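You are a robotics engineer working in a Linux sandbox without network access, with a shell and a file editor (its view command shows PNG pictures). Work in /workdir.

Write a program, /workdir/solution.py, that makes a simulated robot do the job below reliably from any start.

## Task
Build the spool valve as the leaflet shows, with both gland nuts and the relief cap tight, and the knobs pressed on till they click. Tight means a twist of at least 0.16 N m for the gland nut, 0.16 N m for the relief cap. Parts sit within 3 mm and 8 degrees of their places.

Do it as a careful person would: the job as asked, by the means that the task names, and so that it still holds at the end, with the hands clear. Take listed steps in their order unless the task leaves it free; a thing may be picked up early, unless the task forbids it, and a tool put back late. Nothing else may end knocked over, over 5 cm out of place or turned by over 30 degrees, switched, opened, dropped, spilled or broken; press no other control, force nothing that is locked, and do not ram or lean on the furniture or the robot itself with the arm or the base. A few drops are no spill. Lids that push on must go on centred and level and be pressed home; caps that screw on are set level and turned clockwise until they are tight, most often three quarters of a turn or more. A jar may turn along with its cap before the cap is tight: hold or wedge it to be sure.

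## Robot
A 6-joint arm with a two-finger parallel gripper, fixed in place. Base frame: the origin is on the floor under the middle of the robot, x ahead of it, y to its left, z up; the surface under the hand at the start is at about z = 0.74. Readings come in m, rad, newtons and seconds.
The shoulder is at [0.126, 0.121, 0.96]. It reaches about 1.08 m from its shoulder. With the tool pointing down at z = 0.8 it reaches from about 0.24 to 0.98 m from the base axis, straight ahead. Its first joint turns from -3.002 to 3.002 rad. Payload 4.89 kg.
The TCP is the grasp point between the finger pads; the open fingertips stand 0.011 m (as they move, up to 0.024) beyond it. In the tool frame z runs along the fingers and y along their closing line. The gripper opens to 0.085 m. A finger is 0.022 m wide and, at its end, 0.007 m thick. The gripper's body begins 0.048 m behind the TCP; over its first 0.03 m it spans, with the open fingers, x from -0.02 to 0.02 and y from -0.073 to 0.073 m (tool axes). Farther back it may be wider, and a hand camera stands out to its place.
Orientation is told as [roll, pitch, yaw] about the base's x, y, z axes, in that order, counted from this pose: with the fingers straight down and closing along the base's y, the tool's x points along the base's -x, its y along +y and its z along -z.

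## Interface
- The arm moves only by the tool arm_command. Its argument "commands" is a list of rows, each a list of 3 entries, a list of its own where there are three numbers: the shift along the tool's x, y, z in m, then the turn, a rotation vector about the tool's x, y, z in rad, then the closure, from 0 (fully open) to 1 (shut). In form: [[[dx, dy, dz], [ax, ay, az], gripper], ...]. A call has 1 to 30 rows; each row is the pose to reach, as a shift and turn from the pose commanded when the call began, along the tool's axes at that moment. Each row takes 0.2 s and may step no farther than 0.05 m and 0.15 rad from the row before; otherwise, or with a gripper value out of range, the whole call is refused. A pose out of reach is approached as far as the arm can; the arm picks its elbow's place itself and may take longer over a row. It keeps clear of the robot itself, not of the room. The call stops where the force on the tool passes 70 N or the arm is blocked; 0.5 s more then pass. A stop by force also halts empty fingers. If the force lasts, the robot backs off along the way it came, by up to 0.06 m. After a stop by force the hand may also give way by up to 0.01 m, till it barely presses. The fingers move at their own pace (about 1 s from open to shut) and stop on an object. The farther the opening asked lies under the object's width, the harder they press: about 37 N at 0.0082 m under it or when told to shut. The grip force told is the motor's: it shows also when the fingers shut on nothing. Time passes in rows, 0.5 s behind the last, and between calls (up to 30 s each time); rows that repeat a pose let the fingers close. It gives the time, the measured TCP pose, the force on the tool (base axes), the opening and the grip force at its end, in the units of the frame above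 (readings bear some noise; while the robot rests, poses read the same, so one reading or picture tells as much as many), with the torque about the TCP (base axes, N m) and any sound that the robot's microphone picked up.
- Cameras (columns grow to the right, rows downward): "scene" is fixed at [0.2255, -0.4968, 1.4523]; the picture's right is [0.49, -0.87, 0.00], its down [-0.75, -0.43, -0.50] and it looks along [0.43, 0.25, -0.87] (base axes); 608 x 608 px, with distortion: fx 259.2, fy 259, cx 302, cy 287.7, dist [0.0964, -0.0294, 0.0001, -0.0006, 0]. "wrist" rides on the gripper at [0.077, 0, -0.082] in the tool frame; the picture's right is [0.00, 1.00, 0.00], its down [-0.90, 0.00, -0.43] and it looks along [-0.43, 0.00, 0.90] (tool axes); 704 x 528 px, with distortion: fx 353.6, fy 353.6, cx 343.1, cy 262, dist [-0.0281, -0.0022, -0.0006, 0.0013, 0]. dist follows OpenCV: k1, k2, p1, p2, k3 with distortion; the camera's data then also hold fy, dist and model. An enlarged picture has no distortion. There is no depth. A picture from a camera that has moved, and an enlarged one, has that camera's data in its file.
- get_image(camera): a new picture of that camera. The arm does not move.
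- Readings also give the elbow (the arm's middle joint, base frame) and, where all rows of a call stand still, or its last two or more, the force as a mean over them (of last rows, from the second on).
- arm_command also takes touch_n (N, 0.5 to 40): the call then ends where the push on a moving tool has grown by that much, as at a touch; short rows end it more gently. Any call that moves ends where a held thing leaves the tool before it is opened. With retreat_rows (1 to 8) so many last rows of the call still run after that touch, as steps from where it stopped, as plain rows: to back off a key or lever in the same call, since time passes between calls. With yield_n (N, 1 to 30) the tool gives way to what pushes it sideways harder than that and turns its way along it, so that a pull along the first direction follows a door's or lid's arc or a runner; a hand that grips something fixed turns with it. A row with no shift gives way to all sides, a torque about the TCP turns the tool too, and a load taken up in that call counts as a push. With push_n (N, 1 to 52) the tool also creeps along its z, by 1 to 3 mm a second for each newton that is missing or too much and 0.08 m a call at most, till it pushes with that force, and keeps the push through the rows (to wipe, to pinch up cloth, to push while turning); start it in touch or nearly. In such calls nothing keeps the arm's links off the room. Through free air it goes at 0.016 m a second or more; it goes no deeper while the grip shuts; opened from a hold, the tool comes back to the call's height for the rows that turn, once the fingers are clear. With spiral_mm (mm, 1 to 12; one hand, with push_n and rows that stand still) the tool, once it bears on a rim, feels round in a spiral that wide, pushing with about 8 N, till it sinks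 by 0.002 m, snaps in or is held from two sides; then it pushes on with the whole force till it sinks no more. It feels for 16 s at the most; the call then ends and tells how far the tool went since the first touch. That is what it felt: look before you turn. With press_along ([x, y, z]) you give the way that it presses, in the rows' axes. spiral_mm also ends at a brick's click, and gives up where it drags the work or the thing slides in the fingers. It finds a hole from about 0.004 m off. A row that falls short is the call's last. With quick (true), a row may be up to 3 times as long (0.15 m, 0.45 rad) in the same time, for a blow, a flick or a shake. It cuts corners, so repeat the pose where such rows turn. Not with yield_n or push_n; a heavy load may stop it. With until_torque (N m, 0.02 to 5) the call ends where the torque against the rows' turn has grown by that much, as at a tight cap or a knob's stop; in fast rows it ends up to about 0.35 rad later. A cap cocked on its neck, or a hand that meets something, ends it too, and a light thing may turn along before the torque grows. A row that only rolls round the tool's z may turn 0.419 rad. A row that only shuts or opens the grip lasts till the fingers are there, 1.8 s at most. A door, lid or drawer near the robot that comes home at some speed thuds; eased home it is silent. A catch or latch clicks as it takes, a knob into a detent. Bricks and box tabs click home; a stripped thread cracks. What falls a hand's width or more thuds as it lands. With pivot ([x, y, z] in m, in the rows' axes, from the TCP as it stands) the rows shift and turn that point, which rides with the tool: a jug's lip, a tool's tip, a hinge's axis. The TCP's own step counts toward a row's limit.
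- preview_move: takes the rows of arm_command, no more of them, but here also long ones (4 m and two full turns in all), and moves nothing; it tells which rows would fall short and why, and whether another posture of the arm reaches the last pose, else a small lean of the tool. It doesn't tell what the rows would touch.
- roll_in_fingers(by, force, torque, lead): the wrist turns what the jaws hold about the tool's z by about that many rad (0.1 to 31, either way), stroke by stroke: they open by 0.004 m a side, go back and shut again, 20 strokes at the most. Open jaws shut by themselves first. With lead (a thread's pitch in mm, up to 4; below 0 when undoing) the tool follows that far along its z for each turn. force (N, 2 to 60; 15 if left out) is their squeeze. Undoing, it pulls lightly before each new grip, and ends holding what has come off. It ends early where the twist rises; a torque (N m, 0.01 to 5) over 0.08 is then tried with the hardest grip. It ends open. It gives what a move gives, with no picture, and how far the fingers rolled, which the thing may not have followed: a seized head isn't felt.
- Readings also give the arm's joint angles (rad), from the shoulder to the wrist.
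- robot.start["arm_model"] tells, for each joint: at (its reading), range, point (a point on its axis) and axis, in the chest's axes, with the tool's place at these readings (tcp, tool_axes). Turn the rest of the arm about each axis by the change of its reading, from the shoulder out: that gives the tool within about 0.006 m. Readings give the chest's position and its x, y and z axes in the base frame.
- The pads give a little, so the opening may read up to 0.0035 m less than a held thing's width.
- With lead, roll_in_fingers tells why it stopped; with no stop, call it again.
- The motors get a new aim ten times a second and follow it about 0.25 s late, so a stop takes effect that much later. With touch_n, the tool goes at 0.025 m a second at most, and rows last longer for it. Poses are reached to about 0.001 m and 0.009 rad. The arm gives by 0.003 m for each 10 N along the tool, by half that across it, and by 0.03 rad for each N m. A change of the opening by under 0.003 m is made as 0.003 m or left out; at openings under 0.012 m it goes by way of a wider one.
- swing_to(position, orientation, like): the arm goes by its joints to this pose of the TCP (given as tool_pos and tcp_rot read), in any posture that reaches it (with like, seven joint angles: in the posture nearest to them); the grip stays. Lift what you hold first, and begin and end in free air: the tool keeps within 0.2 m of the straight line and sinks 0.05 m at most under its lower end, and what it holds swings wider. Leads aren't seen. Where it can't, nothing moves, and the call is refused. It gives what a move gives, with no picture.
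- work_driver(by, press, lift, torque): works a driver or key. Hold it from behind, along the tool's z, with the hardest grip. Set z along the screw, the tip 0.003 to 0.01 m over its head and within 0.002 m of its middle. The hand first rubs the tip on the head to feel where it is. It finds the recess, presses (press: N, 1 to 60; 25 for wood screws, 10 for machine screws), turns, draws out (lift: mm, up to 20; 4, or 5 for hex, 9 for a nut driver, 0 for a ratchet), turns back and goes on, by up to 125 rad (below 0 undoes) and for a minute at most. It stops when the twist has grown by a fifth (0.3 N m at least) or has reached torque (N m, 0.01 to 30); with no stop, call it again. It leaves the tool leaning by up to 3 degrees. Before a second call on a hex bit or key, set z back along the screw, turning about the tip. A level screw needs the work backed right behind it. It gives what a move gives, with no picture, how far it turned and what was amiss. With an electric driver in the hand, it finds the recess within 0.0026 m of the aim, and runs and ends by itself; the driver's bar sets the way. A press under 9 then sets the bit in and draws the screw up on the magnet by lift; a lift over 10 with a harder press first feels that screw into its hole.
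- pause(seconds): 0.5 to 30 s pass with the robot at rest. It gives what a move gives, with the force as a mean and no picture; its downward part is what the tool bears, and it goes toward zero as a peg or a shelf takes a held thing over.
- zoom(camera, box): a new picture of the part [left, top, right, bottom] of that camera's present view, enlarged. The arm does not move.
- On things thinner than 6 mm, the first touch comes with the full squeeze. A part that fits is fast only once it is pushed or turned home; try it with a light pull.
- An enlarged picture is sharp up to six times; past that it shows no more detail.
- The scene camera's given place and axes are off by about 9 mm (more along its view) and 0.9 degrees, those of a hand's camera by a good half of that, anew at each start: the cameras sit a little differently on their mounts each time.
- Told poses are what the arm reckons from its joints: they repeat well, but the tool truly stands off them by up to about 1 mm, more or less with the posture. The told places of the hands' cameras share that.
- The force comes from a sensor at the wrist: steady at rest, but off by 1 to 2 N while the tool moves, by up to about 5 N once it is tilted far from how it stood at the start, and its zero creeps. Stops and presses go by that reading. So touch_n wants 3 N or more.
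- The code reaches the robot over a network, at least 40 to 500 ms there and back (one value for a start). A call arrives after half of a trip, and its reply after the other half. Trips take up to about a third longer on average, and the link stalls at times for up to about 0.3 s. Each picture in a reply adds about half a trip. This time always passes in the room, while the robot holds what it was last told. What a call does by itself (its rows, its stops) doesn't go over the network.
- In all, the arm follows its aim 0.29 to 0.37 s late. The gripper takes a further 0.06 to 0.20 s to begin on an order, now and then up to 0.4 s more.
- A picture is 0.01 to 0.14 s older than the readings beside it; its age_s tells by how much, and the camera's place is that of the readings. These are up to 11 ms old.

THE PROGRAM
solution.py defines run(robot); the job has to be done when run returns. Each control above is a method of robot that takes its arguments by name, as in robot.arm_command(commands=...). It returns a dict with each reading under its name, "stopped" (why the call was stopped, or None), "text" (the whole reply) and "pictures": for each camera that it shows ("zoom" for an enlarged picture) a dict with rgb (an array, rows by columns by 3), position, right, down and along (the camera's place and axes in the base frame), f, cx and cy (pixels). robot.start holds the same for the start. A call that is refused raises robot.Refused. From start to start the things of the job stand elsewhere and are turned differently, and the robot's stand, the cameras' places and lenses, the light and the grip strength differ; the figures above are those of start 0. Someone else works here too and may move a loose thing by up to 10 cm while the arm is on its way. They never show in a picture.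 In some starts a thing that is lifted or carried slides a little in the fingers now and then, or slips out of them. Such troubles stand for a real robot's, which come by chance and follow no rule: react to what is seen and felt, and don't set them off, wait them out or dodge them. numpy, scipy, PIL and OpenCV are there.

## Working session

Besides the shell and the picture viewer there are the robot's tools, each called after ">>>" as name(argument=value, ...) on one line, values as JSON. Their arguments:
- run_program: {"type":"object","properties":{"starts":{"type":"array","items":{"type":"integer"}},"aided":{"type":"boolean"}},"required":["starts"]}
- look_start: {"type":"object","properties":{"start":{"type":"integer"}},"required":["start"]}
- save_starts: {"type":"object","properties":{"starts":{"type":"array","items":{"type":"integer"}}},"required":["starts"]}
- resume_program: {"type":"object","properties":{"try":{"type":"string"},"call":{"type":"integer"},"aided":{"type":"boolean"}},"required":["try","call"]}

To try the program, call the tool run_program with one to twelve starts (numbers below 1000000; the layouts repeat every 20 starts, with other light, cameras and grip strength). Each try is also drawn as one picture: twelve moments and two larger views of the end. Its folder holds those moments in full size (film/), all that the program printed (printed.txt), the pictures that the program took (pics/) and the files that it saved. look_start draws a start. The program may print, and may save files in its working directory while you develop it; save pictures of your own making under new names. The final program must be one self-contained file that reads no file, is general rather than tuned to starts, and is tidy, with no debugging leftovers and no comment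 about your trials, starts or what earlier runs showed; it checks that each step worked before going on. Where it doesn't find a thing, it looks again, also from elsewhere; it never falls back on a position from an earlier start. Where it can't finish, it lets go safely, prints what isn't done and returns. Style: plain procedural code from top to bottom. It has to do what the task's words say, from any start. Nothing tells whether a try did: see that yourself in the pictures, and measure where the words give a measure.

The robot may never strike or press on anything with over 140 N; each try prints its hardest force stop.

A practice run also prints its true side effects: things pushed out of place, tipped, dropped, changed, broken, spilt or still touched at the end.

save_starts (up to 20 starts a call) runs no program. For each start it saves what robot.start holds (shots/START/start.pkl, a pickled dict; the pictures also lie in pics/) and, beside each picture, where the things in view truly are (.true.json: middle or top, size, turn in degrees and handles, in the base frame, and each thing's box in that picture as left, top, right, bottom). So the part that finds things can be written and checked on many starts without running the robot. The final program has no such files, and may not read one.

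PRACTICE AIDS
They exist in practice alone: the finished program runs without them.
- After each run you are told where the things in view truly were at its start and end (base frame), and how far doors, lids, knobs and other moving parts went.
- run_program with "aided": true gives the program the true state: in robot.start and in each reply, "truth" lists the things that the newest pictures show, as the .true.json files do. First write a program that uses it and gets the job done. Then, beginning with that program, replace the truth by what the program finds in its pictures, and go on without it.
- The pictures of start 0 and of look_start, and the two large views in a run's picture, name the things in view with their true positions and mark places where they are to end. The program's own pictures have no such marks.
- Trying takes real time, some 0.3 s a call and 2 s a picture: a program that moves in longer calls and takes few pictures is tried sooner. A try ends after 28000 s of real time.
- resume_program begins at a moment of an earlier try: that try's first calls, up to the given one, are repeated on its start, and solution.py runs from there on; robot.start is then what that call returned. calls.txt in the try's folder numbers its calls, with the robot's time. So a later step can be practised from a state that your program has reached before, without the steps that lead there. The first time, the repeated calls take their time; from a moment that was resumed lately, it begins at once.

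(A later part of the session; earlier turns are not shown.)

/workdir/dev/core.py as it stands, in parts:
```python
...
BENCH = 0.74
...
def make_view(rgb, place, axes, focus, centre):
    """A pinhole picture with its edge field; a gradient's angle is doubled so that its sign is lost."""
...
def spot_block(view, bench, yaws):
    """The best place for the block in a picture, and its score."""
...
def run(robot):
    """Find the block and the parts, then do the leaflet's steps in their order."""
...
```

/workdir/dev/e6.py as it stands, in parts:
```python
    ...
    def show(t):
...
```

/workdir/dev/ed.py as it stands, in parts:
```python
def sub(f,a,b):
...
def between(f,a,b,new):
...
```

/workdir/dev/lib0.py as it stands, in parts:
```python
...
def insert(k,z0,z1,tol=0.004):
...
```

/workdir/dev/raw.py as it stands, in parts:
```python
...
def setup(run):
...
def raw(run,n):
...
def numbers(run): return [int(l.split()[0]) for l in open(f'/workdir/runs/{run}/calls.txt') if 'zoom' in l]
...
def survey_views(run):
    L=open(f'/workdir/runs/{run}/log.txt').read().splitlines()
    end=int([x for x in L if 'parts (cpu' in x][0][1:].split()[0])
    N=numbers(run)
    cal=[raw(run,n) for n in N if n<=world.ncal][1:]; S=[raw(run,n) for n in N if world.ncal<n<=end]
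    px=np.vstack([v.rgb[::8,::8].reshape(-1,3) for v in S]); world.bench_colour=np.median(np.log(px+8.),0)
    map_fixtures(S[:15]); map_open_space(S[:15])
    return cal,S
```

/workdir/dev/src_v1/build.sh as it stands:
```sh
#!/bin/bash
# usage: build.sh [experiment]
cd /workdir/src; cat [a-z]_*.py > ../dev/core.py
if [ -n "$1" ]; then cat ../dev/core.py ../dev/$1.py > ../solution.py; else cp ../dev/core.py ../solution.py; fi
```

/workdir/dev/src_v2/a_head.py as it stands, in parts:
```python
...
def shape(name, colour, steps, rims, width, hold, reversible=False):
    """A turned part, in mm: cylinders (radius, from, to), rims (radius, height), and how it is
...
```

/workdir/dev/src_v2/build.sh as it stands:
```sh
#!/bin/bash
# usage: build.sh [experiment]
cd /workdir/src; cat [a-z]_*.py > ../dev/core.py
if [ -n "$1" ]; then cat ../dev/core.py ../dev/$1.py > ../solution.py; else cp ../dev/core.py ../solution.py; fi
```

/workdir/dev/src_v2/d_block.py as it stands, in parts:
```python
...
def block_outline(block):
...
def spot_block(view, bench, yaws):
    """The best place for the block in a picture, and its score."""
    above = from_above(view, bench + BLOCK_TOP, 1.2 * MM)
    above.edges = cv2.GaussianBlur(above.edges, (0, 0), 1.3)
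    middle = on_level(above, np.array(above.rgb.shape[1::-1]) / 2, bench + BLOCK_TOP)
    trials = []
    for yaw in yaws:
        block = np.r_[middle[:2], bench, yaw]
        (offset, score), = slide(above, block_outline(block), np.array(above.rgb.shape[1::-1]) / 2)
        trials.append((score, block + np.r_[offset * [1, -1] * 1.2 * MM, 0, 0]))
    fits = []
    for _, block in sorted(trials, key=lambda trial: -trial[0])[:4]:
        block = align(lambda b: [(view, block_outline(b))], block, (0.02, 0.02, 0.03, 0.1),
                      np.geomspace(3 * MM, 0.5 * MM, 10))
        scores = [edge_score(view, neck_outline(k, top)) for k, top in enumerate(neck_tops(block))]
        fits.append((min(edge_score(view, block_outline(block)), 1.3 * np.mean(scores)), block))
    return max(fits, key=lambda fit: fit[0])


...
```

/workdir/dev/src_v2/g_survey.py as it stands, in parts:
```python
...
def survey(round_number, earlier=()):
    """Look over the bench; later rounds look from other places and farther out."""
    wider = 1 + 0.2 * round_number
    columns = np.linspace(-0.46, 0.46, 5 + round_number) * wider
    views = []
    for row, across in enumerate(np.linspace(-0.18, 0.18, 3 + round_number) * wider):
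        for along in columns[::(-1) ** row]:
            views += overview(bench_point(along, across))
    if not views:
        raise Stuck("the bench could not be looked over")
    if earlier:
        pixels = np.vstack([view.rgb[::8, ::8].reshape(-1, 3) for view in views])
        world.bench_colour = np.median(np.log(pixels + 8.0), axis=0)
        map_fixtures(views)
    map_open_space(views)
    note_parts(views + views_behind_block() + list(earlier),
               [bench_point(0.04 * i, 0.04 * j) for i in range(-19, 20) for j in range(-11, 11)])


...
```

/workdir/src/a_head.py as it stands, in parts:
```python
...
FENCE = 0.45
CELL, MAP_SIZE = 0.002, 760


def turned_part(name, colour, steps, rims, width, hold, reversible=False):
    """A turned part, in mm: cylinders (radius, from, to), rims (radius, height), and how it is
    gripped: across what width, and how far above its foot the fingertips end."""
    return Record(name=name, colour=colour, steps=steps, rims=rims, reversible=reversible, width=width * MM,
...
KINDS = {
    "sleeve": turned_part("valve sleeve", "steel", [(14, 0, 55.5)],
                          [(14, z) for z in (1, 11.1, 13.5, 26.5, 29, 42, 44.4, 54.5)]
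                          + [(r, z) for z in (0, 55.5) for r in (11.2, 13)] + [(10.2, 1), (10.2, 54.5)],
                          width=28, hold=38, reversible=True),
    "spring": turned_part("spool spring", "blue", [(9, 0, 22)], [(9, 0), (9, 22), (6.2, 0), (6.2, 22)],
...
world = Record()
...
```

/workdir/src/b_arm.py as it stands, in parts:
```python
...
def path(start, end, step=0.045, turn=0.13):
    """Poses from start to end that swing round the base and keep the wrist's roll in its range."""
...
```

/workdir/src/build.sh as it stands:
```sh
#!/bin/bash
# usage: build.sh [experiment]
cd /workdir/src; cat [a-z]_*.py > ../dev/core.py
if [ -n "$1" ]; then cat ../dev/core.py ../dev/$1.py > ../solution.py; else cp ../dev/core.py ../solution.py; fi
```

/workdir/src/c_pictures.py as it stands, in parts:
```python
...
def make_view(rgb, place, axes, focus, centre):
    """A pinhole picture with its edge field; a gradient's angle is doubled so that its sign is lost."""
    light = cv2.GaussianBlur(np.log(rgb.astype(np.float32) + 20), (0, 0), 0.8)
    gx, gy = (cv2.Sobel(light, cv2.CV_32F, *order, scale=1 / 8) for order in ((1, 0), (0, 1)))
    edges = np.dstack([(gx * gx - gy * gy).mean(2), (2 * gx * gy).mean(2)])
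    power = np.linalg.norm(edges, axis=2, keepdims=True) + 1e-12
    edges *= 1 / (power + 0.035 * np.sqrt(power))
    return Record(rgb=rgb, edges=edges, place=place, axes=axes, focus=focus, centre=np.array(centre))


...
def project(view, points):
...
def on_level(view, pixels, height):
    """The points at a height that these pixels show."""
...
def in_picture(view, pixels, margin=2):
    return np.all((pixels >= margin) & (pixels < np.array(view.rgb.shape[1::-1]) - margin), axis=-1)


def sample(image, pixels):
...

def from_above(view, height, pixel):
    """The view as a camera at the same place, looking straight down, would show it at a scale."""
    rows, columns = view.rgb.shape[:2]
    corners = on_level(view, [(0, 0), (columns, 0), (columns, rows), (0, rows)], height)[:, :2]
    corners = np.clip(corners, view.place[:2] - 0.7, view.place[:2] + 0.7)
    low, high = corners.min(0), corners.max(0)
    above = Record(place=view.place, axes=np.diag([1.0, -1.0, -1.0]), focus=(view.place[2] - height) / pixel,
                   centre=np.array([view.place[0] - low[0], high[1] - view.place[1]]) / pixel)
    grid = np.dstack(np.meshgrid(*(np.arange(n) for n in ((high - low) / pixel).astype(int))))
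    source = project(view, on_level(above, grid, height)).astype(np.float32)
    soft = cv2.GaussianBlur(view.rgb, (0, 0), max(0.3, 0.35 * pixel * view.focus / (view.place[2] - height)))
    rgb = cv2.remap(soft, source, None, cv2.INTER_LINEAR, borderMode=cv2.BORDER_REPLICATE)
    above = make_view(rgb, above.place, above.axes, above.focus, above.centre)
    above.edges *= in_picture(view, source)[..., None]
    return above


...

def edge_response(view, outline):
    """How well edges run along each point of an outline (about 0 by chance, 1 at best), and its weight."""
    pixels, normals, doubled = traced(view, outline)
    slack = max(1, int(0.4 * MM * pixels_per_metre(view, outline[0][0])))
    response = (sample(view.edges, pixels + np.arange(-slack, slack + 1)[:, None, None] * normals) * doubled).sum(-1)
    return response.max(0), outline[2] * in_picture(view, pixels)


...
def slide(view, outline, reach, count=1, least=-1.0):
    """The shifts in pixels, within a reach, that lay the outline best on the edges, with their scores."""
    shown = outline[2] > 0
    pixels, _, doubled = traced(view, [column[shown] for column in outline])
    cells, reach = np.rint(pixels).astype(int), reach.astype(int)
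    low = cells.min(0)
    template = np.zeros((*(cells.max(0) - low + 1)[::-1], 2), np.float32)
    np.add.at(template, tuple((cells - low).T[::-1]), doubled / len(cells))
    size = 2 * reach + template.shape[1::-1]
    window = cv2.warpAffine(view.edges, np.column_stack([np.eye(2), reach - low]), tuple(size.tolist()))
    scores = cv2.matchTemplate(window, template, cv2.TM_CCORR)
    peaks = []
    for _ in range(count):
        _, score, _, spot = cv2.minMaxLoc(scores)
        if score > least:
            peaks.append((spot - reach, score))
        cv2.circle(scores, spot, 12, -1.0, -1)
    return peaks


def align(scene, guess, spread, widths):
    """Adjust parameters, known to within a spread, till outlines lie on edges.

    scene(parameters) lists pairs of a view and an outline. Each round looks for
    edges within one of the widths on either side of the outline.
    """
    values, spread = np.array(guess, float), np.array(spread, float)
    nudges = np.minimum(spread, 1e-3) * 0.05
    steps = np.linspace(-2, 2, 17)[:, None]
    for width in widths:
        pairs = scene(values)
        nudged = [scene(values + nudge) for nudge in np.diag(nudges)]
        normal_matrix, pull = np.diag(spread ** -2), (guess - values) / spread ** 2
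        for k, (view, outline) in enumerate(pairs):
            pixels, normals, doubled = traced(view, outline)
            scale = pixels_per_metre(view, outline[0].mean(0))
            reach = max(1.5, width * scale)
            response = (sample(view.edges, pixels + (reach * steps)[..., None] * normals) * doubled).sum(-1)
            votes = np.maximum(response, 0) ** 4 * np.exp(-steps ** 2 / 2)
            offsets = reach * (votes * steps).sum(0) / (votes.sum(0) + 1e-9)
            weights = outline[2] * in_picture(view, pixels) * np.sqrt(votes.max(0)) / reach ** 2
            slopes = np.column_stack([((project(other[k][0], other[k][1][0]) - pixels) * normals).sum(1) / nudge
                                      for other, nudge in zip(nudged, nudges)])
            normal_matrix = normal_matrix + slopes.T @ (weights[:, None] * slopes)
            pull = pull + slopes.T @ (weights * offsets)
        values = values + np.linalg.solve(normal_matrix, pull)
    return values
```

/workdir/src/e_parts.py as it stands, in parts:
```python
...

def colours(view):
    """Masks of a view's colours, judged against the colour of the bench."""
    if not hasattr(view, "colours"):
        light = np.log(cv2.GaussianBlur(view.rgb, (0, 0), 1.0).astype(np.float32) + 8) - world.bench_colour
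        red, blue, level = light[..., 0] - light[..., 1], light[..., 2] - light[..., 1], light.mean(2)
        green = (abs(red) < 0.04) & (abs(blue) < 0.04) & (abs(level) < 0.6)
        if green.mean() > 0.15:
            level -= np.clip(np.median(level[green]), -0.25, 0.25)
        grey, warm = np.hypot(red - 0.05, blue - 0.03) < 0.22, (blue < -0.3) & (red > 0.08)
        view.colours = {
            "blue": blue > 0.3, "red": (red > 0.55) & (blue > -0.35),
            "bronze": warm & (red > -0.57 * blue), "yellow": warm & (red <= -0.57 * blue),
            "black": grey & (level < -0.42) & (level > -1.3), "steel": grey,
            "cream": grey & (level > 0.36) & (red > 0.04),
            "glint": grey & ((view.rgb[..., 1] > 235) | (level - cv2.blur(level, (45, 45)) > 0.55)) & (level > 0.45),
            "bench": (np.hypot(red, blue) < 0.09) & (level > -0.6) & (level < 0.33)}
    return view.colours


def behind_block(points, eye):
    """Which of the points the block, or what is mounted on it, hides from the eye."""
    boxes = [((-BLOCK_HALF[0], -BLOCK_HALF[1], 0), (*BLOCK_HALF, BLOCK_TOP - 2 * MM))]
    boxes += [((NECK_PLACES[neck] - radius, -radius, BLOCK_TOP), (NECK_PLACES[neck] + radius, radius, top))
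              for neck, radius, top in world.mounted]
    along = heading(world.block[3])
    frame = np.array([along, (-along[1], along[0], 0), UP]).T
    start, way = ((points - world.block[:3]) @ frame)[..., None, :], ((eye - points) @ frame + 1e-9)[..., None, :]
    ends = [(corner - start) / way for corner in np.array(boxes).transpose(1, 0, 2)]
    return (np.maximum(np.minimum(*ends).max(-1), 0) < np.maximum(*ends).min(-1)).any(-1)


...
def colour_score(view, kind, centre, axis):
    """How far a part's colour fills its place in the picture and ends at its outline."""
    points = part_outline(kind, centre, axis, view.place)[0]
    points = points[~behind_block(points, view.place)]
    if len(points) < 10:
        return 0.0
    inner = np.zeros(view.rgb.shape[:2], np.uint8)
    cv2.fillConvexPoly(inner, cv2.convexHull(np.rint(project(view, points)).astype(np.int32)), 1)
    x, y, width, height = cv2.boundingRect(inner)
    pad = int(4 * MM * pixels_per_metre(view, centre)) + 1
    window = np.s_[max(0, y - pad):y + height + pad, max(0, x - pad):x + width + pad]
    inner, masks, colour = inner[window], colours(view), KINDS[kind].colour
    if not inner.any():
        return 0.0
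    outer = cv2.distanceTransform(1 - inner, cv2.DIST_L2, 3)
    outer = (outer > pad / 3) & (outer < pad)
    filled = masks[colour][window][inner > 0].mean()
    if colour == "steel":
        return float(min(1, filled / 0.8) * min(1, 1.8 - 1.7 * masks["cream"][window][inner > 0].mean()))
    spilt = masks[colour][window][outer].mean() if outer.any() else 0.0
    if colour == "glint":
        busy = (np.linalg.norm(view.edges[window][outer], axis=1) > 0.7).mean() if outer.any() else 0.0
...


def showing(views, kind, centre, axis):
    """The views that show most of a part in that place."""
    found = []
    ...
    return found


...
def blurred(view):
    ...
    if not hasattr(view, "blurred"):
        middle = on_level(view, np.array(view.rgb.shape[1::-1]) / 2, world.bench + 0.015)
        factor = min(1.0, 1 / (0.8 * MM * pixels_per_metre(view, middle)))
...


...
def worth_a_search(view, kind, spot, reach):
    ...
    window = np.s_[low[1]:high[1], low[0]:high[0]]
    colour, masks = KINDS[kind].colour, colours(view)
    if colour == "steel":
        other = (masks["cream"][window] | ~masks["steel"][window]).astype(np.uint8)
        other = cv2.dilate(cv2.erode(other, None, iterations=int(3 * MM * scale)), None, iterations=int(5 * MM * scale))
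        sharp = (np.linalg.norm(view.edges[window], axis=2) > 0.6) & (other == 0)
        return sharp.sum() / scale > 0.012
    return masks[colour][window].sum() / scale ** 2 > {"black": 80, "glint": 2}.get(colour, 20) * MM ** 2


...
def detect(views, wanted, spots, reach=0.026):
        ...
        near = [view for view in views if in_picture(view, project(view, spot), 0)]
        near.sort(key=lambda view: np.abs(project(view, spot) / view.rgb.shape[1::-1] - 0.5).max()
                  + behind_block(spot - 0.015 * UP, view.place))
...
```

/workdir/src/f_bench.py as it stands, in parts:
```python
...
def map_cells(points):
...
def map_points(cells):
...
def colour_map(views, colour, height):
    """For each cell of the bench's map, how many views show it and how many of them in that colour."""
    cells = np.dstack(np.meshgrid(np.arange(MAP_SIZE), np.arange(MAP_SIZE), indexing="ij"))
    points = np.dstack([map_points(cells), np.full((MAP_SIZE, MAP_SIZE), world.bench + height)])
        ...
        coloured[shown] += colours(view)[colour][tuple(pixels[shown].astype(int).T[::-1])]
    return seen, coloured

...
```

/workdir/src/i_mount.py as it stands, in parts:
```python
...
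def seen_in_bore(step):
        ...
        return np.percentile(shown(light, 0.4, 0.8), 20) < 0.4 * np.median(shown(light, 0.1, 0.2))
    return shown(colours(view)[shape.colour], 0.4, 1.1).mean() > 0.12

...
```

```bash
cd /workdir && free -m; nproc; cat /sys/fs/cgroup/memory.max /sys/fs/cgroup/memory.peak /sys/fs/cgroup/memory.events 2>/dev/null; uptime; dmesg 2>/dev/null | tail -8; ps aux --sort=-rss | head -8 | cut -c1-170
for d in runs/025_*; do echo "$d pics $(ls $d/pics/*.png | wc -l) last $(ls -t --time-style=+%T -l $d/pics | sed -n 2p | awk '{print $6,$7}') link $(stat -c %y $d/.link | cut -c12-19) $(ls $d/.link | tr '\n' ' ')"; done
ls -l --time-style=+%T runs/026_start112/pics/*.png | awk '{print $6,$7}' | sed -n '24,34p' | sed 's/runs.*pics.//' | tr '\n' ' '
grep -h "parts (cpu" runs/024_*/log.txt | cut -c1-40 | head -20
```

```text
               total        used        free      shared  buff/cache   available
Mem:            3984         327        3631          13         256        3657
Swap:              0           0           0
2
 11:32:24 up 14:06,  0 users,  load average: 0.01, 0.08, 0.15
USER       PID %CPU %MEM    VSZ   RSS TTY      STAT START   TIME COMMAND
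root         1  0.3  0.3  66080 13720 ?        S<Ll  2026   2:37 /process_api --firecracker-init --addr 0.0.0.0:2024 --max-ws-buffer-size 32768 --block-local-connections 
agent    11012  0.0  0.1   7112  4192 ?        R    11:32   0:00 ps aux --sort=-rss
agent      450  0.0  0.0   6256  3736 ?        Ss    2026   0:00 bash /dev/fd/3
agent    11003  0.0  0.0   6256  3472 ?        S    11:32   0:00 bash /dev/fd/3
agent    11014  0.0  0.0   7696  3396 ?        S    11:32   0:00 cut -c1-170
agent    11013  0.0  0.0   7696  3228 ?        S    11:32   0:00 head -8
runs/025_start100 pics 29 last 00:00:00 000_scene.json link 10:03:54 answer0 answer1 answer10 answer11 answer12 answer13 answer14 answer15 answer16 answer17 answer18 answer19 answer2 answer20 answer21 answer22 answer23 answer24 answer25 answer26 answer27 answer28 answer29 answer3 answer30 answer31 answer32 answer33 answer34 answer35 answer36 answer37 answer38 answer39 answer4 answer40 answer41 answer42 answer43 answer44 answer45 answer46 answer47 answer48 answer49 answer5 answer50 answer51 answer52 answer53 answer54 answer55 answer6 answer7 answer8 answer9 call1 call10 call11 call12 call13 call14 call15 call16 call17 call18 call19 call2 call20 call21 call22 call23 call24 call25 call26 call27 call28 call29 call3 call30 call31 call32 call33 call34 call35 call36 call37 call38 call39 call4 call40 call41 call42 call43 call44 call45 call46 call47 call48 call49 call5 call50 call51 call52 call53 call54 call55 call56 call6 call7 call8 call9 pid up 
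runs/025_start101 pics 30 last 00:00:00 000_scene.json link 10:04:21 answer0 answer1 answer10 answer11 answer12 answer13 answer14 answer15 answer16 answer17 answer18 answer19 answer2 answer20 answer21 answer22 answer23 answer24 answer25 answer26 answer27 answer28 answer29 answer3 answer30 answer31 answer32 answer33 answer34 answer35 answer36 answer37 answer38 answer39 answer4 answer40 answer41 answer42 answer43 answer44 answer45 answer46 answer47 answer48 answer49 answer5 answer50 answer51 answer52 answer53 answer54 answer55 answer56 answer57 answer58 answer6 answer7 answer8 answer9 call1 call10 call11 call12 call13 call14 call15 call16 call17 call18 call19 call2 call20 call21 call22 call23 call24 call25 call26 call27 call28 call29 call3 call30 call31 call32 call33 call34 call35 call36 call37 call38 call39 call4 call40 call41 call42 call43 call44 call45 call46 call47 call48 call49 call5 call50 call51 call52 call53 call54 call55 call56 call57 call58 call59 call6 call7 call8 call9 pid up 
runs/025_start102 pics 30 last 00:00:00 000_scene.json link 09:23:52 answer0 answer1 answer10 answer11 answer12 answer13 answer14 answer15 answer16 answer17 answer18 answer19 answer2 answer20 answer21 answer22 answer23 answer24 answer25 answer26 answer27 answer28 answer29 answer3 answer30 answer31 answer32 answer33 answer34 answer35 answer36 answer37 answer38 answer39 answer4 answer40 answer41 answer42 answer43 answer44 answer45 answer46 answer47 answer48 answer49 answer5 answer50 answer51 answer52 answer53 answer54 answer55 answer56 answer57 answer58 answer6 answer7 answer8 answer9 call1 call10 call11 call12 call13 call14 call15 call16 call17 call18 call19 call2 call20 call21 call22 call23 call24 call25 call26 call27 call28 call29 call3 call30 call31 call32 call33 call34 call35 call36 call37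 call38 call39 call4 call40 call41 call42 call43 call44 call45 call46 call47 call48 call49 call5 call50 call51 call52 call53 call54 call55 call56 call57 call58 call6 call7 call8 call9 pid up 
runs/025_start103 pics 29 last 00:00:00 000_scene.json link 09:23:17 answer0 answer1 answer10 answer11 answer12 answer13 answer14 answer15 answer16 answer17 answer18 answer19 answer2 answer20 answer21 answer22 answer23 answer24 answer25 answer26 answer27 answer28 answer29 answer3 answer30 answer31 answer32 answer33 answer34 answer35 answer36 answer37 answer38 answer39 answer4 answer40 answer41 answer42 answer43 answer44 answer45 answer46 answer47 answer48 answer49 answer5 answer50 answer51 answer52 answer53 answer54 answer55 answer6 answer7 answer8 answer9 call1 call10 call11 call12 call13 call14 call15 call16 call17 call18 call19 call2 call20 call21 call22 call23 call24 call25 call26 call27 call28 call29 call3 call30 call31 call32 call33 call34 call35 call36 call37 call38 call39 call4 call40 call41 call42 call43 call44 call45 call46 call47 call48 call49 call5 call50 call51 call52 call53 call54 call55 call6 call7 call8 call9 pid up 
runs/025_start104 pics 30 last 00:00:00 000_scene.json link 09:23:39 answer0 answer1 answer10 answer11 answer12 answer13 answer14 answer15 answer16 answer17 answer18 answer19 answer2 answer20 answer21 answer22 answer23 answer24 answer25 answer26 answer27 answer28 answer29 answer3 answer30 answer31 answer32 answer33 answer34 answer35 answer36 answer37 answer38 answer39 answer4 answer40 answer41 answer42 answer43 answer44 answer45 answer46 answer47 answer48 answer49 answer5 answer50 answer51 answer52 answer53 answer54 answer55 answer56 answer57 answer58 answer6 answer7 answer8 answer9 call1 call10 call11 call12 call13 call14 call15 call16 call17 call18 call19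 call2 call20 call21 call22 call23 call24 call25 call26 call27 call28 call29 call3 call30 call31 call32 call33 call34 call35 call36 call37 call38 call39 call4 call40 call41 call42 call43 call44 call45 call46 call47 call48 call49 call5 call50 call51 call52 call53 call54 call55 call56 call57 call58 call6 call7 call8 call9 pid up 
runs/025_start105 pics 29 last 00:00:00 000_scene.json link 09:22:39 answer0 answer1 answer10 answer11 answer12 answer13 answer14 answer15 answer16 answer17 answer18 answer19 answer2 answer20 answer21 answer22 answer23 answer24 answer25 answer26 answer27 answer28 answer29 answer3 answer30 answer31 answer32 answer33 answer34 answer35 answer36 answer37 answer38 answer39 answer4 answer40 answer41 answer42 answer43 answer44 answer45 answer46 answer47 answer48 answer49 answer5 answer50 answer51 answer52 answer53 answer54 answer55 answer56 answer6 answer7 answer8 answer9 call1 call10 call11 call12 call13 call14 call15 call16 call17 call18 call19 call2 call20 call21 call22 call23 call24 call25 call26 call27 call28 call29 call3 call30 call31 call32 call33 call34 call35 call36 call37 call38 call39 call4 call40 call41 call42 call43 call44 call45 call46 call47 call48 call49 call5 call50 call51 call52 call53 call54 call55 call56 call6 call7 call8 call9 pid up 
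runs/025_start106 pics 30 last 00:00:00 000_scene.json link 09:22:46 answer0 answer1 answer10 answer11 answer12 answer13 answer14 answer15 answer16 answer17 answer18 answer19 answer2 answer20 answer21 answer22 answer23 answer24 answer25 answer26 answer27 answer28 answer29 answer3 answer30 answer31 answer32 answer33 answer34 answer35 answer36 answer37 answer38 answer39 answer4 answer40 answer41 answer42 answer43 answer44 answer45 answer46 answer47 answer48 answer49 answer5 answer50 answer51 answer52 answer53 answer54 answer55 answer56 answer57 answer58 answer59 answer6 answer7 answer8 answer9 call1 call10 call11 call12 call13 call14 call15 call16 call17 call18 call19 call2 call20 call21 call22 call23 call24 call25 call26 call27 call28 call29 call3 call30 call31 call32 call33 call34 call35 call36 call37 call38 call39 call4 call40 call41 call42 call43 call44 call45 call46 call47 call48 call49 call5 call50 call51 call52 call53 call54 call55 call56 call57 call58 call59 call6 call7 call8 call9 pid up 
runs/025_start107 pics 30 last 00:00:00 000_scene.json link 09:22:52 answer0 answer1 answer10 answer11 answer12 answer13 answer14 answer15 answer16 answer17 answer18 answer19 answer2 answer20 answer21 answer22 answer23 answer24 answer25 answer26 answer27 answer28 answer29 answer3 answer30 answer31 answer32 answer33 answer34 answer35 answer36 answer37 answer38 answer39 answer4 answer40 answer41 answer42 answer43 answer44 answer45 answer46 answer47 answer48 answer49 answer5 answer50 answer51 answer52 answer53 answer54 answer55 answer56 answer57 answer58 answer6 answer7 answer8 answer9 call1 call10 call11 call12 call13 call14 call15 call16 call17 call18 call19 call2 call20 call21 call22 call23 call24 call25 call26 call27 call28 call29 call3 call30 call31 call32 call33 call34 call35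 call36 call37 call38 call39 call4 call40 call41 call42 call43 call44 call45 call46 call47 call48 call49 call5 call50 call51 call52 call53 call54 call55 call56 call57 call58 call6 call7 call8 call9 pid up 
runs/025_start108 pics 30 last 00:00:00 000_scene.json link 10:04:24 answer0 answer1 answer10 answer11 answer12 answer13 answer14 answer15 answer16 answer17 answer18 answer19 answer2 answer20 answer21 answer22 answer23 answer24 answer25 answer26 answer27 answer28 answer29 answer3 answer30 answer31 answer32 answer33 answer34 answer35 answer36 answer37 answer38 answer39 answer4 answer40 answer41 answer42 answer43 answer44 answer45 answer46 answer47 answer48 answer49 answer5 answer50 answer51 answer52 answer53 answer54 answer55 answer56 answer57 answer58 answer6 answer7 answer8 answer9 call1 call10 call11 call12 call13 call14 call15 call16 call17 call18 call19 call2 call20 call21 call22 call23 call24 call25 call26 call27 call28 call29 call3 call30 call31 call32 call33 call34 call35 call36 call37 call38 call39 call4 call40 call41 call42 call43 call44 call45 call46 call47 call48 call49 call5 call50 call51 call52 call53 call54 call55 call56 call57 call58 call59 call6 call7 call8 call9 pid up 
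runs/025_start109 pics 30 last 00:00:00 000_scene.json link 09:23:09 answer0 answer1 answer10 answer11 answer12 answer13 answer14 answer15 answer16 answer17 answer18 answer19 answer2 answer20 answer21 answer22 answer23 answer24 answer25 answer26 answer27 answer28 answer29 answer3 answer30 answer31 answer32 answer33 answer34 answer35 answer36 answer37 answer38 answer39 answer4 answer40 answer41 answer42 answer43 answer44 answer45 answer46 answer47 answer48 answer49 answer5 answer50 answer51 answer52 answer53 answer54 answer55 answer56 answer57 answer58 answer6 answer7 answer8 answer9 call1 call10 call11 call12 call13 call14 call15 call16 call17 call18 call19 call2 call20 call21 call22 call23 call24 call25 call26 call27 call28 call29 call3 call30 call31 call32 call33 call34 call35 call36 call37 call38 call39 call4 call40 call41 call42 call43 call44 call45 call46 call47 call48 call49 call5 call50 call51 call52 call53 call54 call55 call56 call57 call58 call6 call7 call8 call9 pid up 
runs/025_start110 pics 29 last 00:00:00 000_scene.json link 10:03:53 answer0 answer1 answer10 answer11 answer12 answer13 answer14 answer15 answer16 answer17 answer18 answer19 answer2 answer20 answer21 answer22 answer23 answer24 answer25 answer26 answer27 answer28 answer29 answer3 answer30 answer31 answer32 answer33 answer34 answer35 answer36 answer37 answer38 answer39 answer4 answer40 answer41 answer42 answer43 answer44 answer45 answer46 answer47 answer48 answer49 answer5 answer50 answer51 answer52 answer53 answer54 answer55 answer6 answer7 answer8 answer9 call1 call10 call11 call12 call13 call14 call15 call16 call17 call18 call19 call2 call20 call21 call22 call23 call24 call25 call26 call27 call28 call29 call3 call30 call31 call32 call33 call34 call35 call36 call37 call38 call39 call4 call40 call41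 call42 call43 call44 call45 call46 call47 call48 call49 call5 call50 call51 call52 call53 call54 call55 call56 call6 call7 call8 call9 pid up 
runs/025_start111 pics 29 last 00:00:00 000_scene.json link 10:04:21 answer0 answer1 answer10 answer11 answer12 answer13 answer14 answer15 answer16 answer17 answer18 answer19 answer2 answer20 answer21 answer22 answer23 answer24 answer25 answer26 answer27 answer28 answer29 answer3 answer30 answer31 answer32 answer33 answer34 answer35 answer36 answer37 answer38 answer39 answer4 answer40 answer41 answer42 answer43 answer44 answer45 answer46 answer47 answer48 answer49 answer5 answer50 answer51 answer52 answer53 answer54 answer55 answer56 answer6 answer7 answer8 answer9 call1 call10 call11 call12 call13 call14 call15 call16 call17 call18 call19 call2 call20 call21 call22 call23 call24 call25 call26 call27 call28 call29 call3 call30 call31 call32 call33 call34 call35 call36 call37 call38 call39 call4 call40 call41 call42 call43 call44 call45 call46 call47 call48 call49 call5 call50 call51 call52 call53 call54 call55 call56 call57 call6 call7 call8 call9 pid up 
00:00:00 055_zoom.png 00:00:00 057_zoom.png 00:00:00 060_zoom.png 00:00:00 062_zoom.png 00:00:00 064_zoom.png 00:00:00 069_zoom.png 00:00:00 073_zoom.png 00:00:00 082_zoom.png 00:00:00 086_zoom.png 00:00:00 091_zoom.png 00:00:00 105_zoom.png [58 0]   parts (cpu 78): relief spring (
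[213 432]    parts (cpu 14): relief spri
[267 548]    parts (cpu 13): relief spri
[394 803]    parts (cpu 5): relief sprin
[60 0]   parts (cpu 73): relief spring (
[55 0]   parts (cpu 65): plunger (691 -5
[159 326]     parts (cpu 13): relief spr
[459 899]     parts (cpu 1): relief spri
[58 0]   parts (cpu 64): relief spring (
[56 0]   parts (cpu 71): relief spring (
[58 0]   parts (cpu 66): relief spring (
[58 0]   parts (cpu 63): relief spring (
[191 385]     parts (cpu 4): relief spri
[56 0]   parts (cpu 64): nut (582 -610 7
[60 0]   parts (cpu 67): relief spring (
[56 0]   parts (cpu 67): relief spring (
```

```bash
cd /workdir/dev && cat k4.py && python - <<'EOF'
import subprocess,resource,time
t=time.time(); subprocess.run(['python','k4.py','024_start69'],stdout=subprocess.DEVNULL)
r=resource.getrusage(resource.RUSAGE_CHILDREN); print('peak MB',r.ru_maxrss/1024,'cpu',r.ru_utime+r.ru_stime,'wall',time.time()-t)
EOF
python -c "
import cv2;print(cv2.imread('/workdir/runs/026_start112/pics/020_zoom.png').shape, cv2.getNumThreads())"
```

```text
from raw import *
import sys,time
for run in sys.argv[1:]:
    setup(run); cal,S=survey_views(run); t=time.time()
    world.wanted={kind: len(necks) for kind, necks, *_ in STEPS}
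    note_parts(S+cal,[bench_point(0.04 * i, 0.04 * j) for i in range(-19, 20) for j in range(-11, 11)])
    print(run,round(time.time()-t),"; ".join("%s %s%s %.2f%s" % (p.kind, "(%.0f %.0f %.0f)" % tuple(p.centre * 1000), "" if p.axis[2] > 0.7 else "L" if p.axis[2] > -0.7 else "INV", p.score, "" if p.sure else "?") for p in world.parts if p.sure or p.score > 0.3))
peak MB 435.36328125 cpu 68.047876 wall 71.23649978637695
(525, 704, 3) 2
```

```bash
cd /workdir && cp -r src dev/src_v3 && (cd dev && python k4.py 024_start61 024_start63 021_start0 > /tmp/before.txt) && python - <<'EOF'
import sys,re; sys.path.insert(0,'dev')
from ed import *
sub('a_head.py','''CELL, MAP_SIZE = 0.002, 760
''','''CELL, MAP_SIZE = 0.002, 760

# Pictures keep their edge fields as whole numbers up to this one, and their colours as one bit each.
FULL_EDGE = 30000
COLOURS = ("blue", "red", "bronze", "yellow", "black", "steel", "cream", "glint", "bench")
''')
sub('c_pictures.py','''    edges *= 1 / (power + 0.035 * np.sqrt(power))
    return Record(rgb=rgb, edges=edges, place=place, axes=axes, focus=focus, centre=np.array(centre))''','''    edges *= FULL_EDGE / (power + 0.035 * np.sqrt(power))
    return Record(rgb=rgb, size=np.array(rgb.shape[1::-1]), edges=edges.astype(np.int16), place=place, axes=axes,
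                  focus=focus, centre=np.array(centre))''')
sub('c_pictures.py','(pixels < np.array(view.rgb.shape[1::-1]) - margin)','(pixels < view.size - margin)')
sub('c_pictures.py','''def from_above(view, height, pixel):''','''def footprint(view, height):
    """The points at a height that the picture's corners show."""
    return on_level(view, view.size * np.array([(0, 0), (1, 0), (1, 1), (0, 1)]), height)


def from_above(view, height, pixel):''')
sub('c_pictures.py','''    rows, columns = view.rgb.shape[:2]
    corners = on_level(view, [(0, 0), (columns, 0), (columns, rows), (0, rows)], height)[:, :2]
    corners = np.clip(corners, view.place[:2] - 0.7, view.place[:2] + 0.7)''','''    corners = np.clip(footprint(view, height)[:, :2], view.place[:2] - 0.7, view.place[:2] + 0.7)''')
sub('c_pictures.py','''    grid = np.dstack(np.meshgrid(*(np.arange(n) for n in ((high - low) / pixel).astype(int))))
    source = project(view, on_level(above, grid, height)).astype(np.float32)''','''    columns, rows = ((high - low) / pixel).astype(int)
    source = np.array([project(view, on_level(above, np.c_[:columns, np.full(columns, row)], height))
                       for row in range(rows)], np.float32)''')
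sub('c_pictures.py','''def edge_response(view, outline):''','''def edge_match(view, pixels, doubled):
    """How well the edges at rows of pixels agree with the normals given by their doubled angles."""
    return (sample(view.edges, pixels) * doubled).sum(-1) / FULL_EDGE


def edge_strength(view, window):
    return np.linalg.norm(view.edges[window] / FULL_EDGE, axis=2)


def edge_response(view, outline):''')
sub('c_pictures.py','response = (sample(view.edges, pixels + np.arange(-slack, slack + 1)[:, None, None] * normals) * doubled).sum(-1)','response = edge_match(view, pixels + np.arange(-slack, slack + 1)[:, None, None] * normals, doubled)')
sub('c_pictures.py','response = (sample(view.edges, pixels + (reach * steps)[..., None] * normals) * doubled).sum(-1)','response = edge_match(view, pixels + (reach * steps)[..., None] * normals, doubled)')
sub('c_pictures.py','doubled / len(cells))','doubled / len(cells) / FULL_EDGE)')
sub('c_pictures.py','cv2.matchTemplate(window, template','cv2.matchTemplate(window.astype(np.float32), template')
sub('d_block.py','on_level(above, np.array(above.rgb.shape[1::-1]) / 2,','on_level(above, above.size / 2,')
sub('d_block.py','block_outline(block), np.array(above.rgb.shape[1::-1]) / 2)','block_outline(block), above.size / 2)')
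between('e_parts.py','def colours(view):','def behind_block','''def colour_bits(rgb):
    """Each pixel's colours, judged against the colour of the bench."""
    light = np.log(cv2.GaussianBlur(rgb, (0, 0), 1.0).astype(np.float32) + 8) - world.bench_colour
    red, blue, level = light[..., 0] - light[..., 1], light[..., 2] - light[..., 1], light.mean(2)
    green = (abs(red) < 0.04) & (abs(blue) < 0.04) & (abs(level) < 0.6)
    if green.mean() > 0.15:
        level -= np.clip(np.median(level[green]), -0.25, 0.25)
    grey, warm = np.hypot(red - 0.05, blue - 0.03) < 0.22, (blue < -0.3) & (red > 0.08)
    masks = {"blue": blue > 0.3,
             "red": (red > 0.55) & (blue > -0.35),
             "bronze": warm & (red > -0.57 * blue),
             "yellow": warm & (red <= -0.57 * blue),
             "black": grey & (level < -0.42) & (level > -1.3),
             "steel": grey,
             "cream": grey & (level > 0.36) & (red > 0.04),
             "glint": grey & ((rgb[..., 1] > 235) | (level - cv2.blur(level, (45, 45)) > 0.55)) & (level > 0.45),
             "bench": (np.hypot(red, blue) < 0.09) & (level > -0.6) & (level < 0.33)}
    return sum(masks[colour].astype(np.uint16) << bit for bit, colour in enumerate(COLOURS))


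def in_colour(view, colour, window=np.s_[:, :]):
    """Which pixels in a window of the view have a colour."""
    if not hasattr(view, "colours"):
        view.colours = colour_bits(view.rgb)
    return (view.colours[window] & (1 << COLOURS.index(colour))) > 0


''')
between('e_parts.py','    inner, masks, colour = inner[window]','def showing','''    inner, colour = inner[window] > 0, KINDS[kind].colour
    if not inner.any():
        return 0.0
    outer = cv2.distanceTransform((~inner).astype(np.uint8), cv2.DIST_L2, 3)
    outer = (outer > pad / 3) & (outer < pad)
    filled = in_colour(view, colour, window)[inner].mean()
    if colour == "steel":
        return float(min(1, filled / 0.8) * min(1, 1.8 - 1.7 * in_colour(view, "cream", window)[inner].mean()))
    spilt = in_colour(view, colour, window)[outer].mean() if outer.any() else 0.0
    if colour == "glint":
        busy = (edge_strength(view, window)[outer] > 0.7).mean() if outer.any() else 0.0
        return float(min(1, filled / 0.025) * (1 - busy) * (1 - spilt) * in_colour(view, "steel", window)[inner].mean())
    return float(min(1, filled / 0.6) * (1 - spilt * (0.25 if colour == "black" else 0.8)))


''')
sub('e_parts.py','on_level(view, np.array(view.rgb.shape[1::-1]) / 2,','on_level(view, view.size / 2,')
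sub('e_parts.py','''    colour, masks = KINDS[kind].colour, colours(view)
''','''    colour = KINDS[kind].colour
''')
sub('e_parts.py','(masks["cream"][window] | ~masks["steel"][window])','(in_colour(view, "cream", window) | ~in_colour(view, "steel", window))')
sub('e_parts.py','(np.linalg.norm(view.edges[window], axis=2) > 0.6)','(edge_strength(view, window) > 0.6)')
sub('e_parts.py','return masks[colour][window].sum()','return in_colour(view, colour, window).sum()')
sub('e_parts.py','project(view, spot) / view.rgb.shape[1::-1]','project(view, spot) / view.size')
between('f_bench.py','    cells = np.dstack(np.meshgrid(np.arange(MAP_SIZE)','    return seen, coloured','''    seen, coloured = np.zeros((2, MAP_SIZE, MAP_SIZE), np.int16)
    for view in views:
        corners = map_cells(footprint(view, world.bench + height))
        low, high = corners.min(0), corners.max(0) + 1
        cells = np.mgrid[low[0]:high[0], low[1]:high[1]].reshape(2, -1).T
        pixels = project(view, np.c_[map_points(cells), np.full(len(cells), world.bench + height)])
        shown = in_picture(view, pixels)
        seen[tuple(cells[shown].T)] += 1
        coloured[tuple(cells[shown].T)] += in_colour(view, colour)[tuple(pixels[shown].astype(int).T[::-1])]
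''')
sub('g_survey.py','np.median(np.log(pixels + 8.0), axis=0)','np.median(np.log(pixels + 8.0), axis=0).astype(np.float32)')
sub('i_mount.py','shown(colours(view)[shape.colour], 0.4, 1.1)','shown(in_colour(view, shape.colour), 0.4, 1.1)')
sub('/workdir/dev/raw.py','np.median(np.log(px+8.),0)','np.median(np.log(px+8.),0).astype(np.float32)')
EOF
src/build.sh; awk 'length>120{print FILENAME": "FNR": "length}' src/*.py; grep -n "colours(\|rgb.shape" src/*.py | cut -c1-140; cd dev; python m3.py 024_start69; python k4.py 024_start61 024_start63 021_start0 > /tmp/after.txt; paste -d'\n' /tmp/before.txt /tmp/after.txt
```

```text
src/c_pictures.py:10:    return Record(rgb=rgb, size=np.array(rgb.shape[1::-1]), edges=edges.astype(np.int16), place=place, axes=axes,
src/e_parts.py:124:    inner = np.zeros(view.rgb.shape[:2], np.uint8)
import anon 43044 kB file 49280 kB peak 92324 kB cpu 1
views anon 154152 kB file 57036 kB peak 218744 kB cpu 3
parts anon 207896 kB file 60028 kB peak 268696 kB cpu 74
27 [5.6, 5.6, 5.6, 5.6, 5.6, 5.8, 5.6, 5.6, 5.6, 5.6, 6.1, 5.8, 5.7, 6.1, 6.7, 4.5, 4.5, 4.7, 4.3, 4.4, 4.3, 4.4, 4.5, 4.5, 4.4, 4.3, 4.6]
024_start61 82 relief spring (454 -749 750) 0.78; plunger (453 -341 748) 0.77; cap (506 -830 752) 0.74; knob (539 -570 753) 0.72; nut (682 -519 747) 0.71; knob (436 -673 753) 0.70; spring (749 -363 749)L 0.61; nut (415 -432 747) 0.60; spring (707 -401 749)L 0.60; ball (172 -607 748) 0.60; sleeve (753 -473 767) 0.59; spool (849 -399 779) 0.57; sleeve (566 -323 754)L 0.53; spool (701 -229 750)L 0.52; spool (406 -614 762)L 0.32?; spool (1196 -86 750)L 0.30?
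024_start61 82 relief spring (454 -749 750) 0.78; plunger (453 -341 748) 0.77; cap (506 -830 752) 0.74; knob (539 -570 753) 0.72; nut (682 -519 747) 0.71; knob (436 -673 753) 0.70; spring (749 -363 749)L 0.61; nut (415 -432 747) 0.60; spring (707 -401 749)L 0.60; ball (172 -607 748) 0.60; sleeve (753 -473 767) 0.59; spool (849 -399 779) 0.57; sleeve (566 -323 754)L 0.53; spool (701 -229 750)L 0.52; spool (406 -614 762)L 0.32?; spool (1196 -86 750)L 0.30?
024_start63 66 plunger (691 -537 748) 0.74; spring (685 -190 752) 0.72; relief spring (686 -452 759) 0.72; nut (554 -646 748) 0.72; nut (450 -298 748) 0.71; cap (547 -339 753) 0.71; spring (881 -450 752) 0.68; spool (765 -461 780) 0.64; knob (398 -711 754) 0.64; sleeve (813 -432 755)L 0.64; knob (491 -395 754) 0.62; spool (849 -95 780) 0.59; sleeve (709 -246 768) 0.57; ball (841 -515 748) 0.53; spool (477 -612 763)L 0.30?
024_start63 67 plunger (691 -537 748) 0.74; spring (685 -190 752) 0.72; relief spring (686 -452 759) 0.72; nut (554 -646 748) 0.72; nut (450 -298 748) 0.71; cap (547 -339 753) 0.71; spring (881 -450 752) 0.68; spool (765 -461 780) 0.64; knob (398 -711 754) 0.64; sleeve (813 -432 755)L 0.64; knob (491 -395 754) 0.62; spool (849 -95 780) 0.59; sleeve (709 -246 768) 0.57; ball (841 -515 748) 0.53; spool (477 -612 763)L 0.30?
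021_start0 71 relief spring (707 -256 750) 0.78; nut (402 -640 747) 0.73; spring (615 -295 751) 0.73; spring (981 -289 751) 0.72; plunger (599 -581 748) 0.72; knob (486 -714 753) 0.71; nut (330 -546 747) 0.70; cap (526 -394 752) 0.68; knob (277 -635 753) 0.66; sleeve (734 -523 768) 0.61; spool (837 -432 780) 0.59; spool (764 -211 780) 0.57; sleeve (712 -150 768) 0.53; spool (364 -422 780) 0.43?; sleeve (354 -998 768) 0.32?; spool (438 -1082 762)L 0.30?; ball (871 -442 748) 0.17
021_start0 71 relief spring (707 -256 750) 0.78; nut (402 -640 747) 0.73; spring (615 -295 751) 0.73; spring (981 -289 751) 0.72; plunger (599 -581 748) 0.72; knob (486 -714 753) 0.71; nut (330 -546 747) 0.70; cap (526 -394 752) 0.68; knob (277 -635 753) 0.66; sleeve (734 -523 768) 0.61; spool (837 -432 780) 0.59; spool (764 -211 780) 0.57; sleeve (712 -150 768) 0.53; spool (364 -422 780) 0.43?; sleeve (354 -998 768) 0.32?; spool (438 -1082 762)L 0.30?; ball (871 -442 748) 0.17
```

```bash
cd /workdir && src/build.sh && cmp solution.py dev/core.py && cd dev && python - <<'EOF'
from raw import *
import glob,time,resource
old=type(cv2)('old'); exec(''.join(open(f).read() for f in sorted(glob.glob('/workdir/dev/src_v3/[a-z]_*.py'))),old.__dict__)
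for run in ('024_start61','024_start62','024_start74'):
    setup(run); world.mount=np.zeros(6); v=raw(run,numbers(run)[0])
    t=time.time(); s,b=spot_block(v,BENCH,np.arange(0,2*np.pi,.05)); t=time.time()-t
    peak=resource.getrusage(resource.RUSAGE_SELF).ru_maxrss/1024
    so,bo=old.spot_block(old.make_view(v.rgb,v.place,v.axes,v.focus,v.centre),BENCH,np.arange(0,2*np.pi,.05))
    print(run,round(s,3),np.round(b,4),'old',round(so,3),np.round(bo,4),'%.1fs peak %.0f'%(t,peak))
EOF
grep -E "parts \(cpu|SURVEY|pick ball" /workdir/runs/021_start0/log.txt | grep -oE "^\[[0-9 ]+\]|SURVEY [0-9]|ball \([^)]*\)( ax [^s]* s=| )[0-9.?]+" | tr '\n' ' '
```

```text
024_start61 0.774 [ 0.6107 -0.4051  0.7264  0.7936] old 0.774 [ 0.6107 -0.4051  0.7264  0.7936] 8.3s peak 161
024_start62 0.159 [ 1.012  -0.797   0.7339  5.5071] old 0.159 [ 1.012  -0.797   0.7339  5.5071] 7.3s peak 192
024_start74 0.727 [0.7105 0.1535 0.749  2.3526] old 0.727 [0.7105 0.1535 0.749  2.3526] 7.4s peak 192
[20 0] SURVEY 0 [55 0] ball (871 -442 748) 0.17 [126 246] ball (848 -460 748) 0.21 [208 404] ball (848 -460 748) 0.21 [249 489] ball (362 -422 748) 0.56 [474 924] ball (362.4 -421.9 748.0) ax [0. 0. 1.] s=0.56 
```

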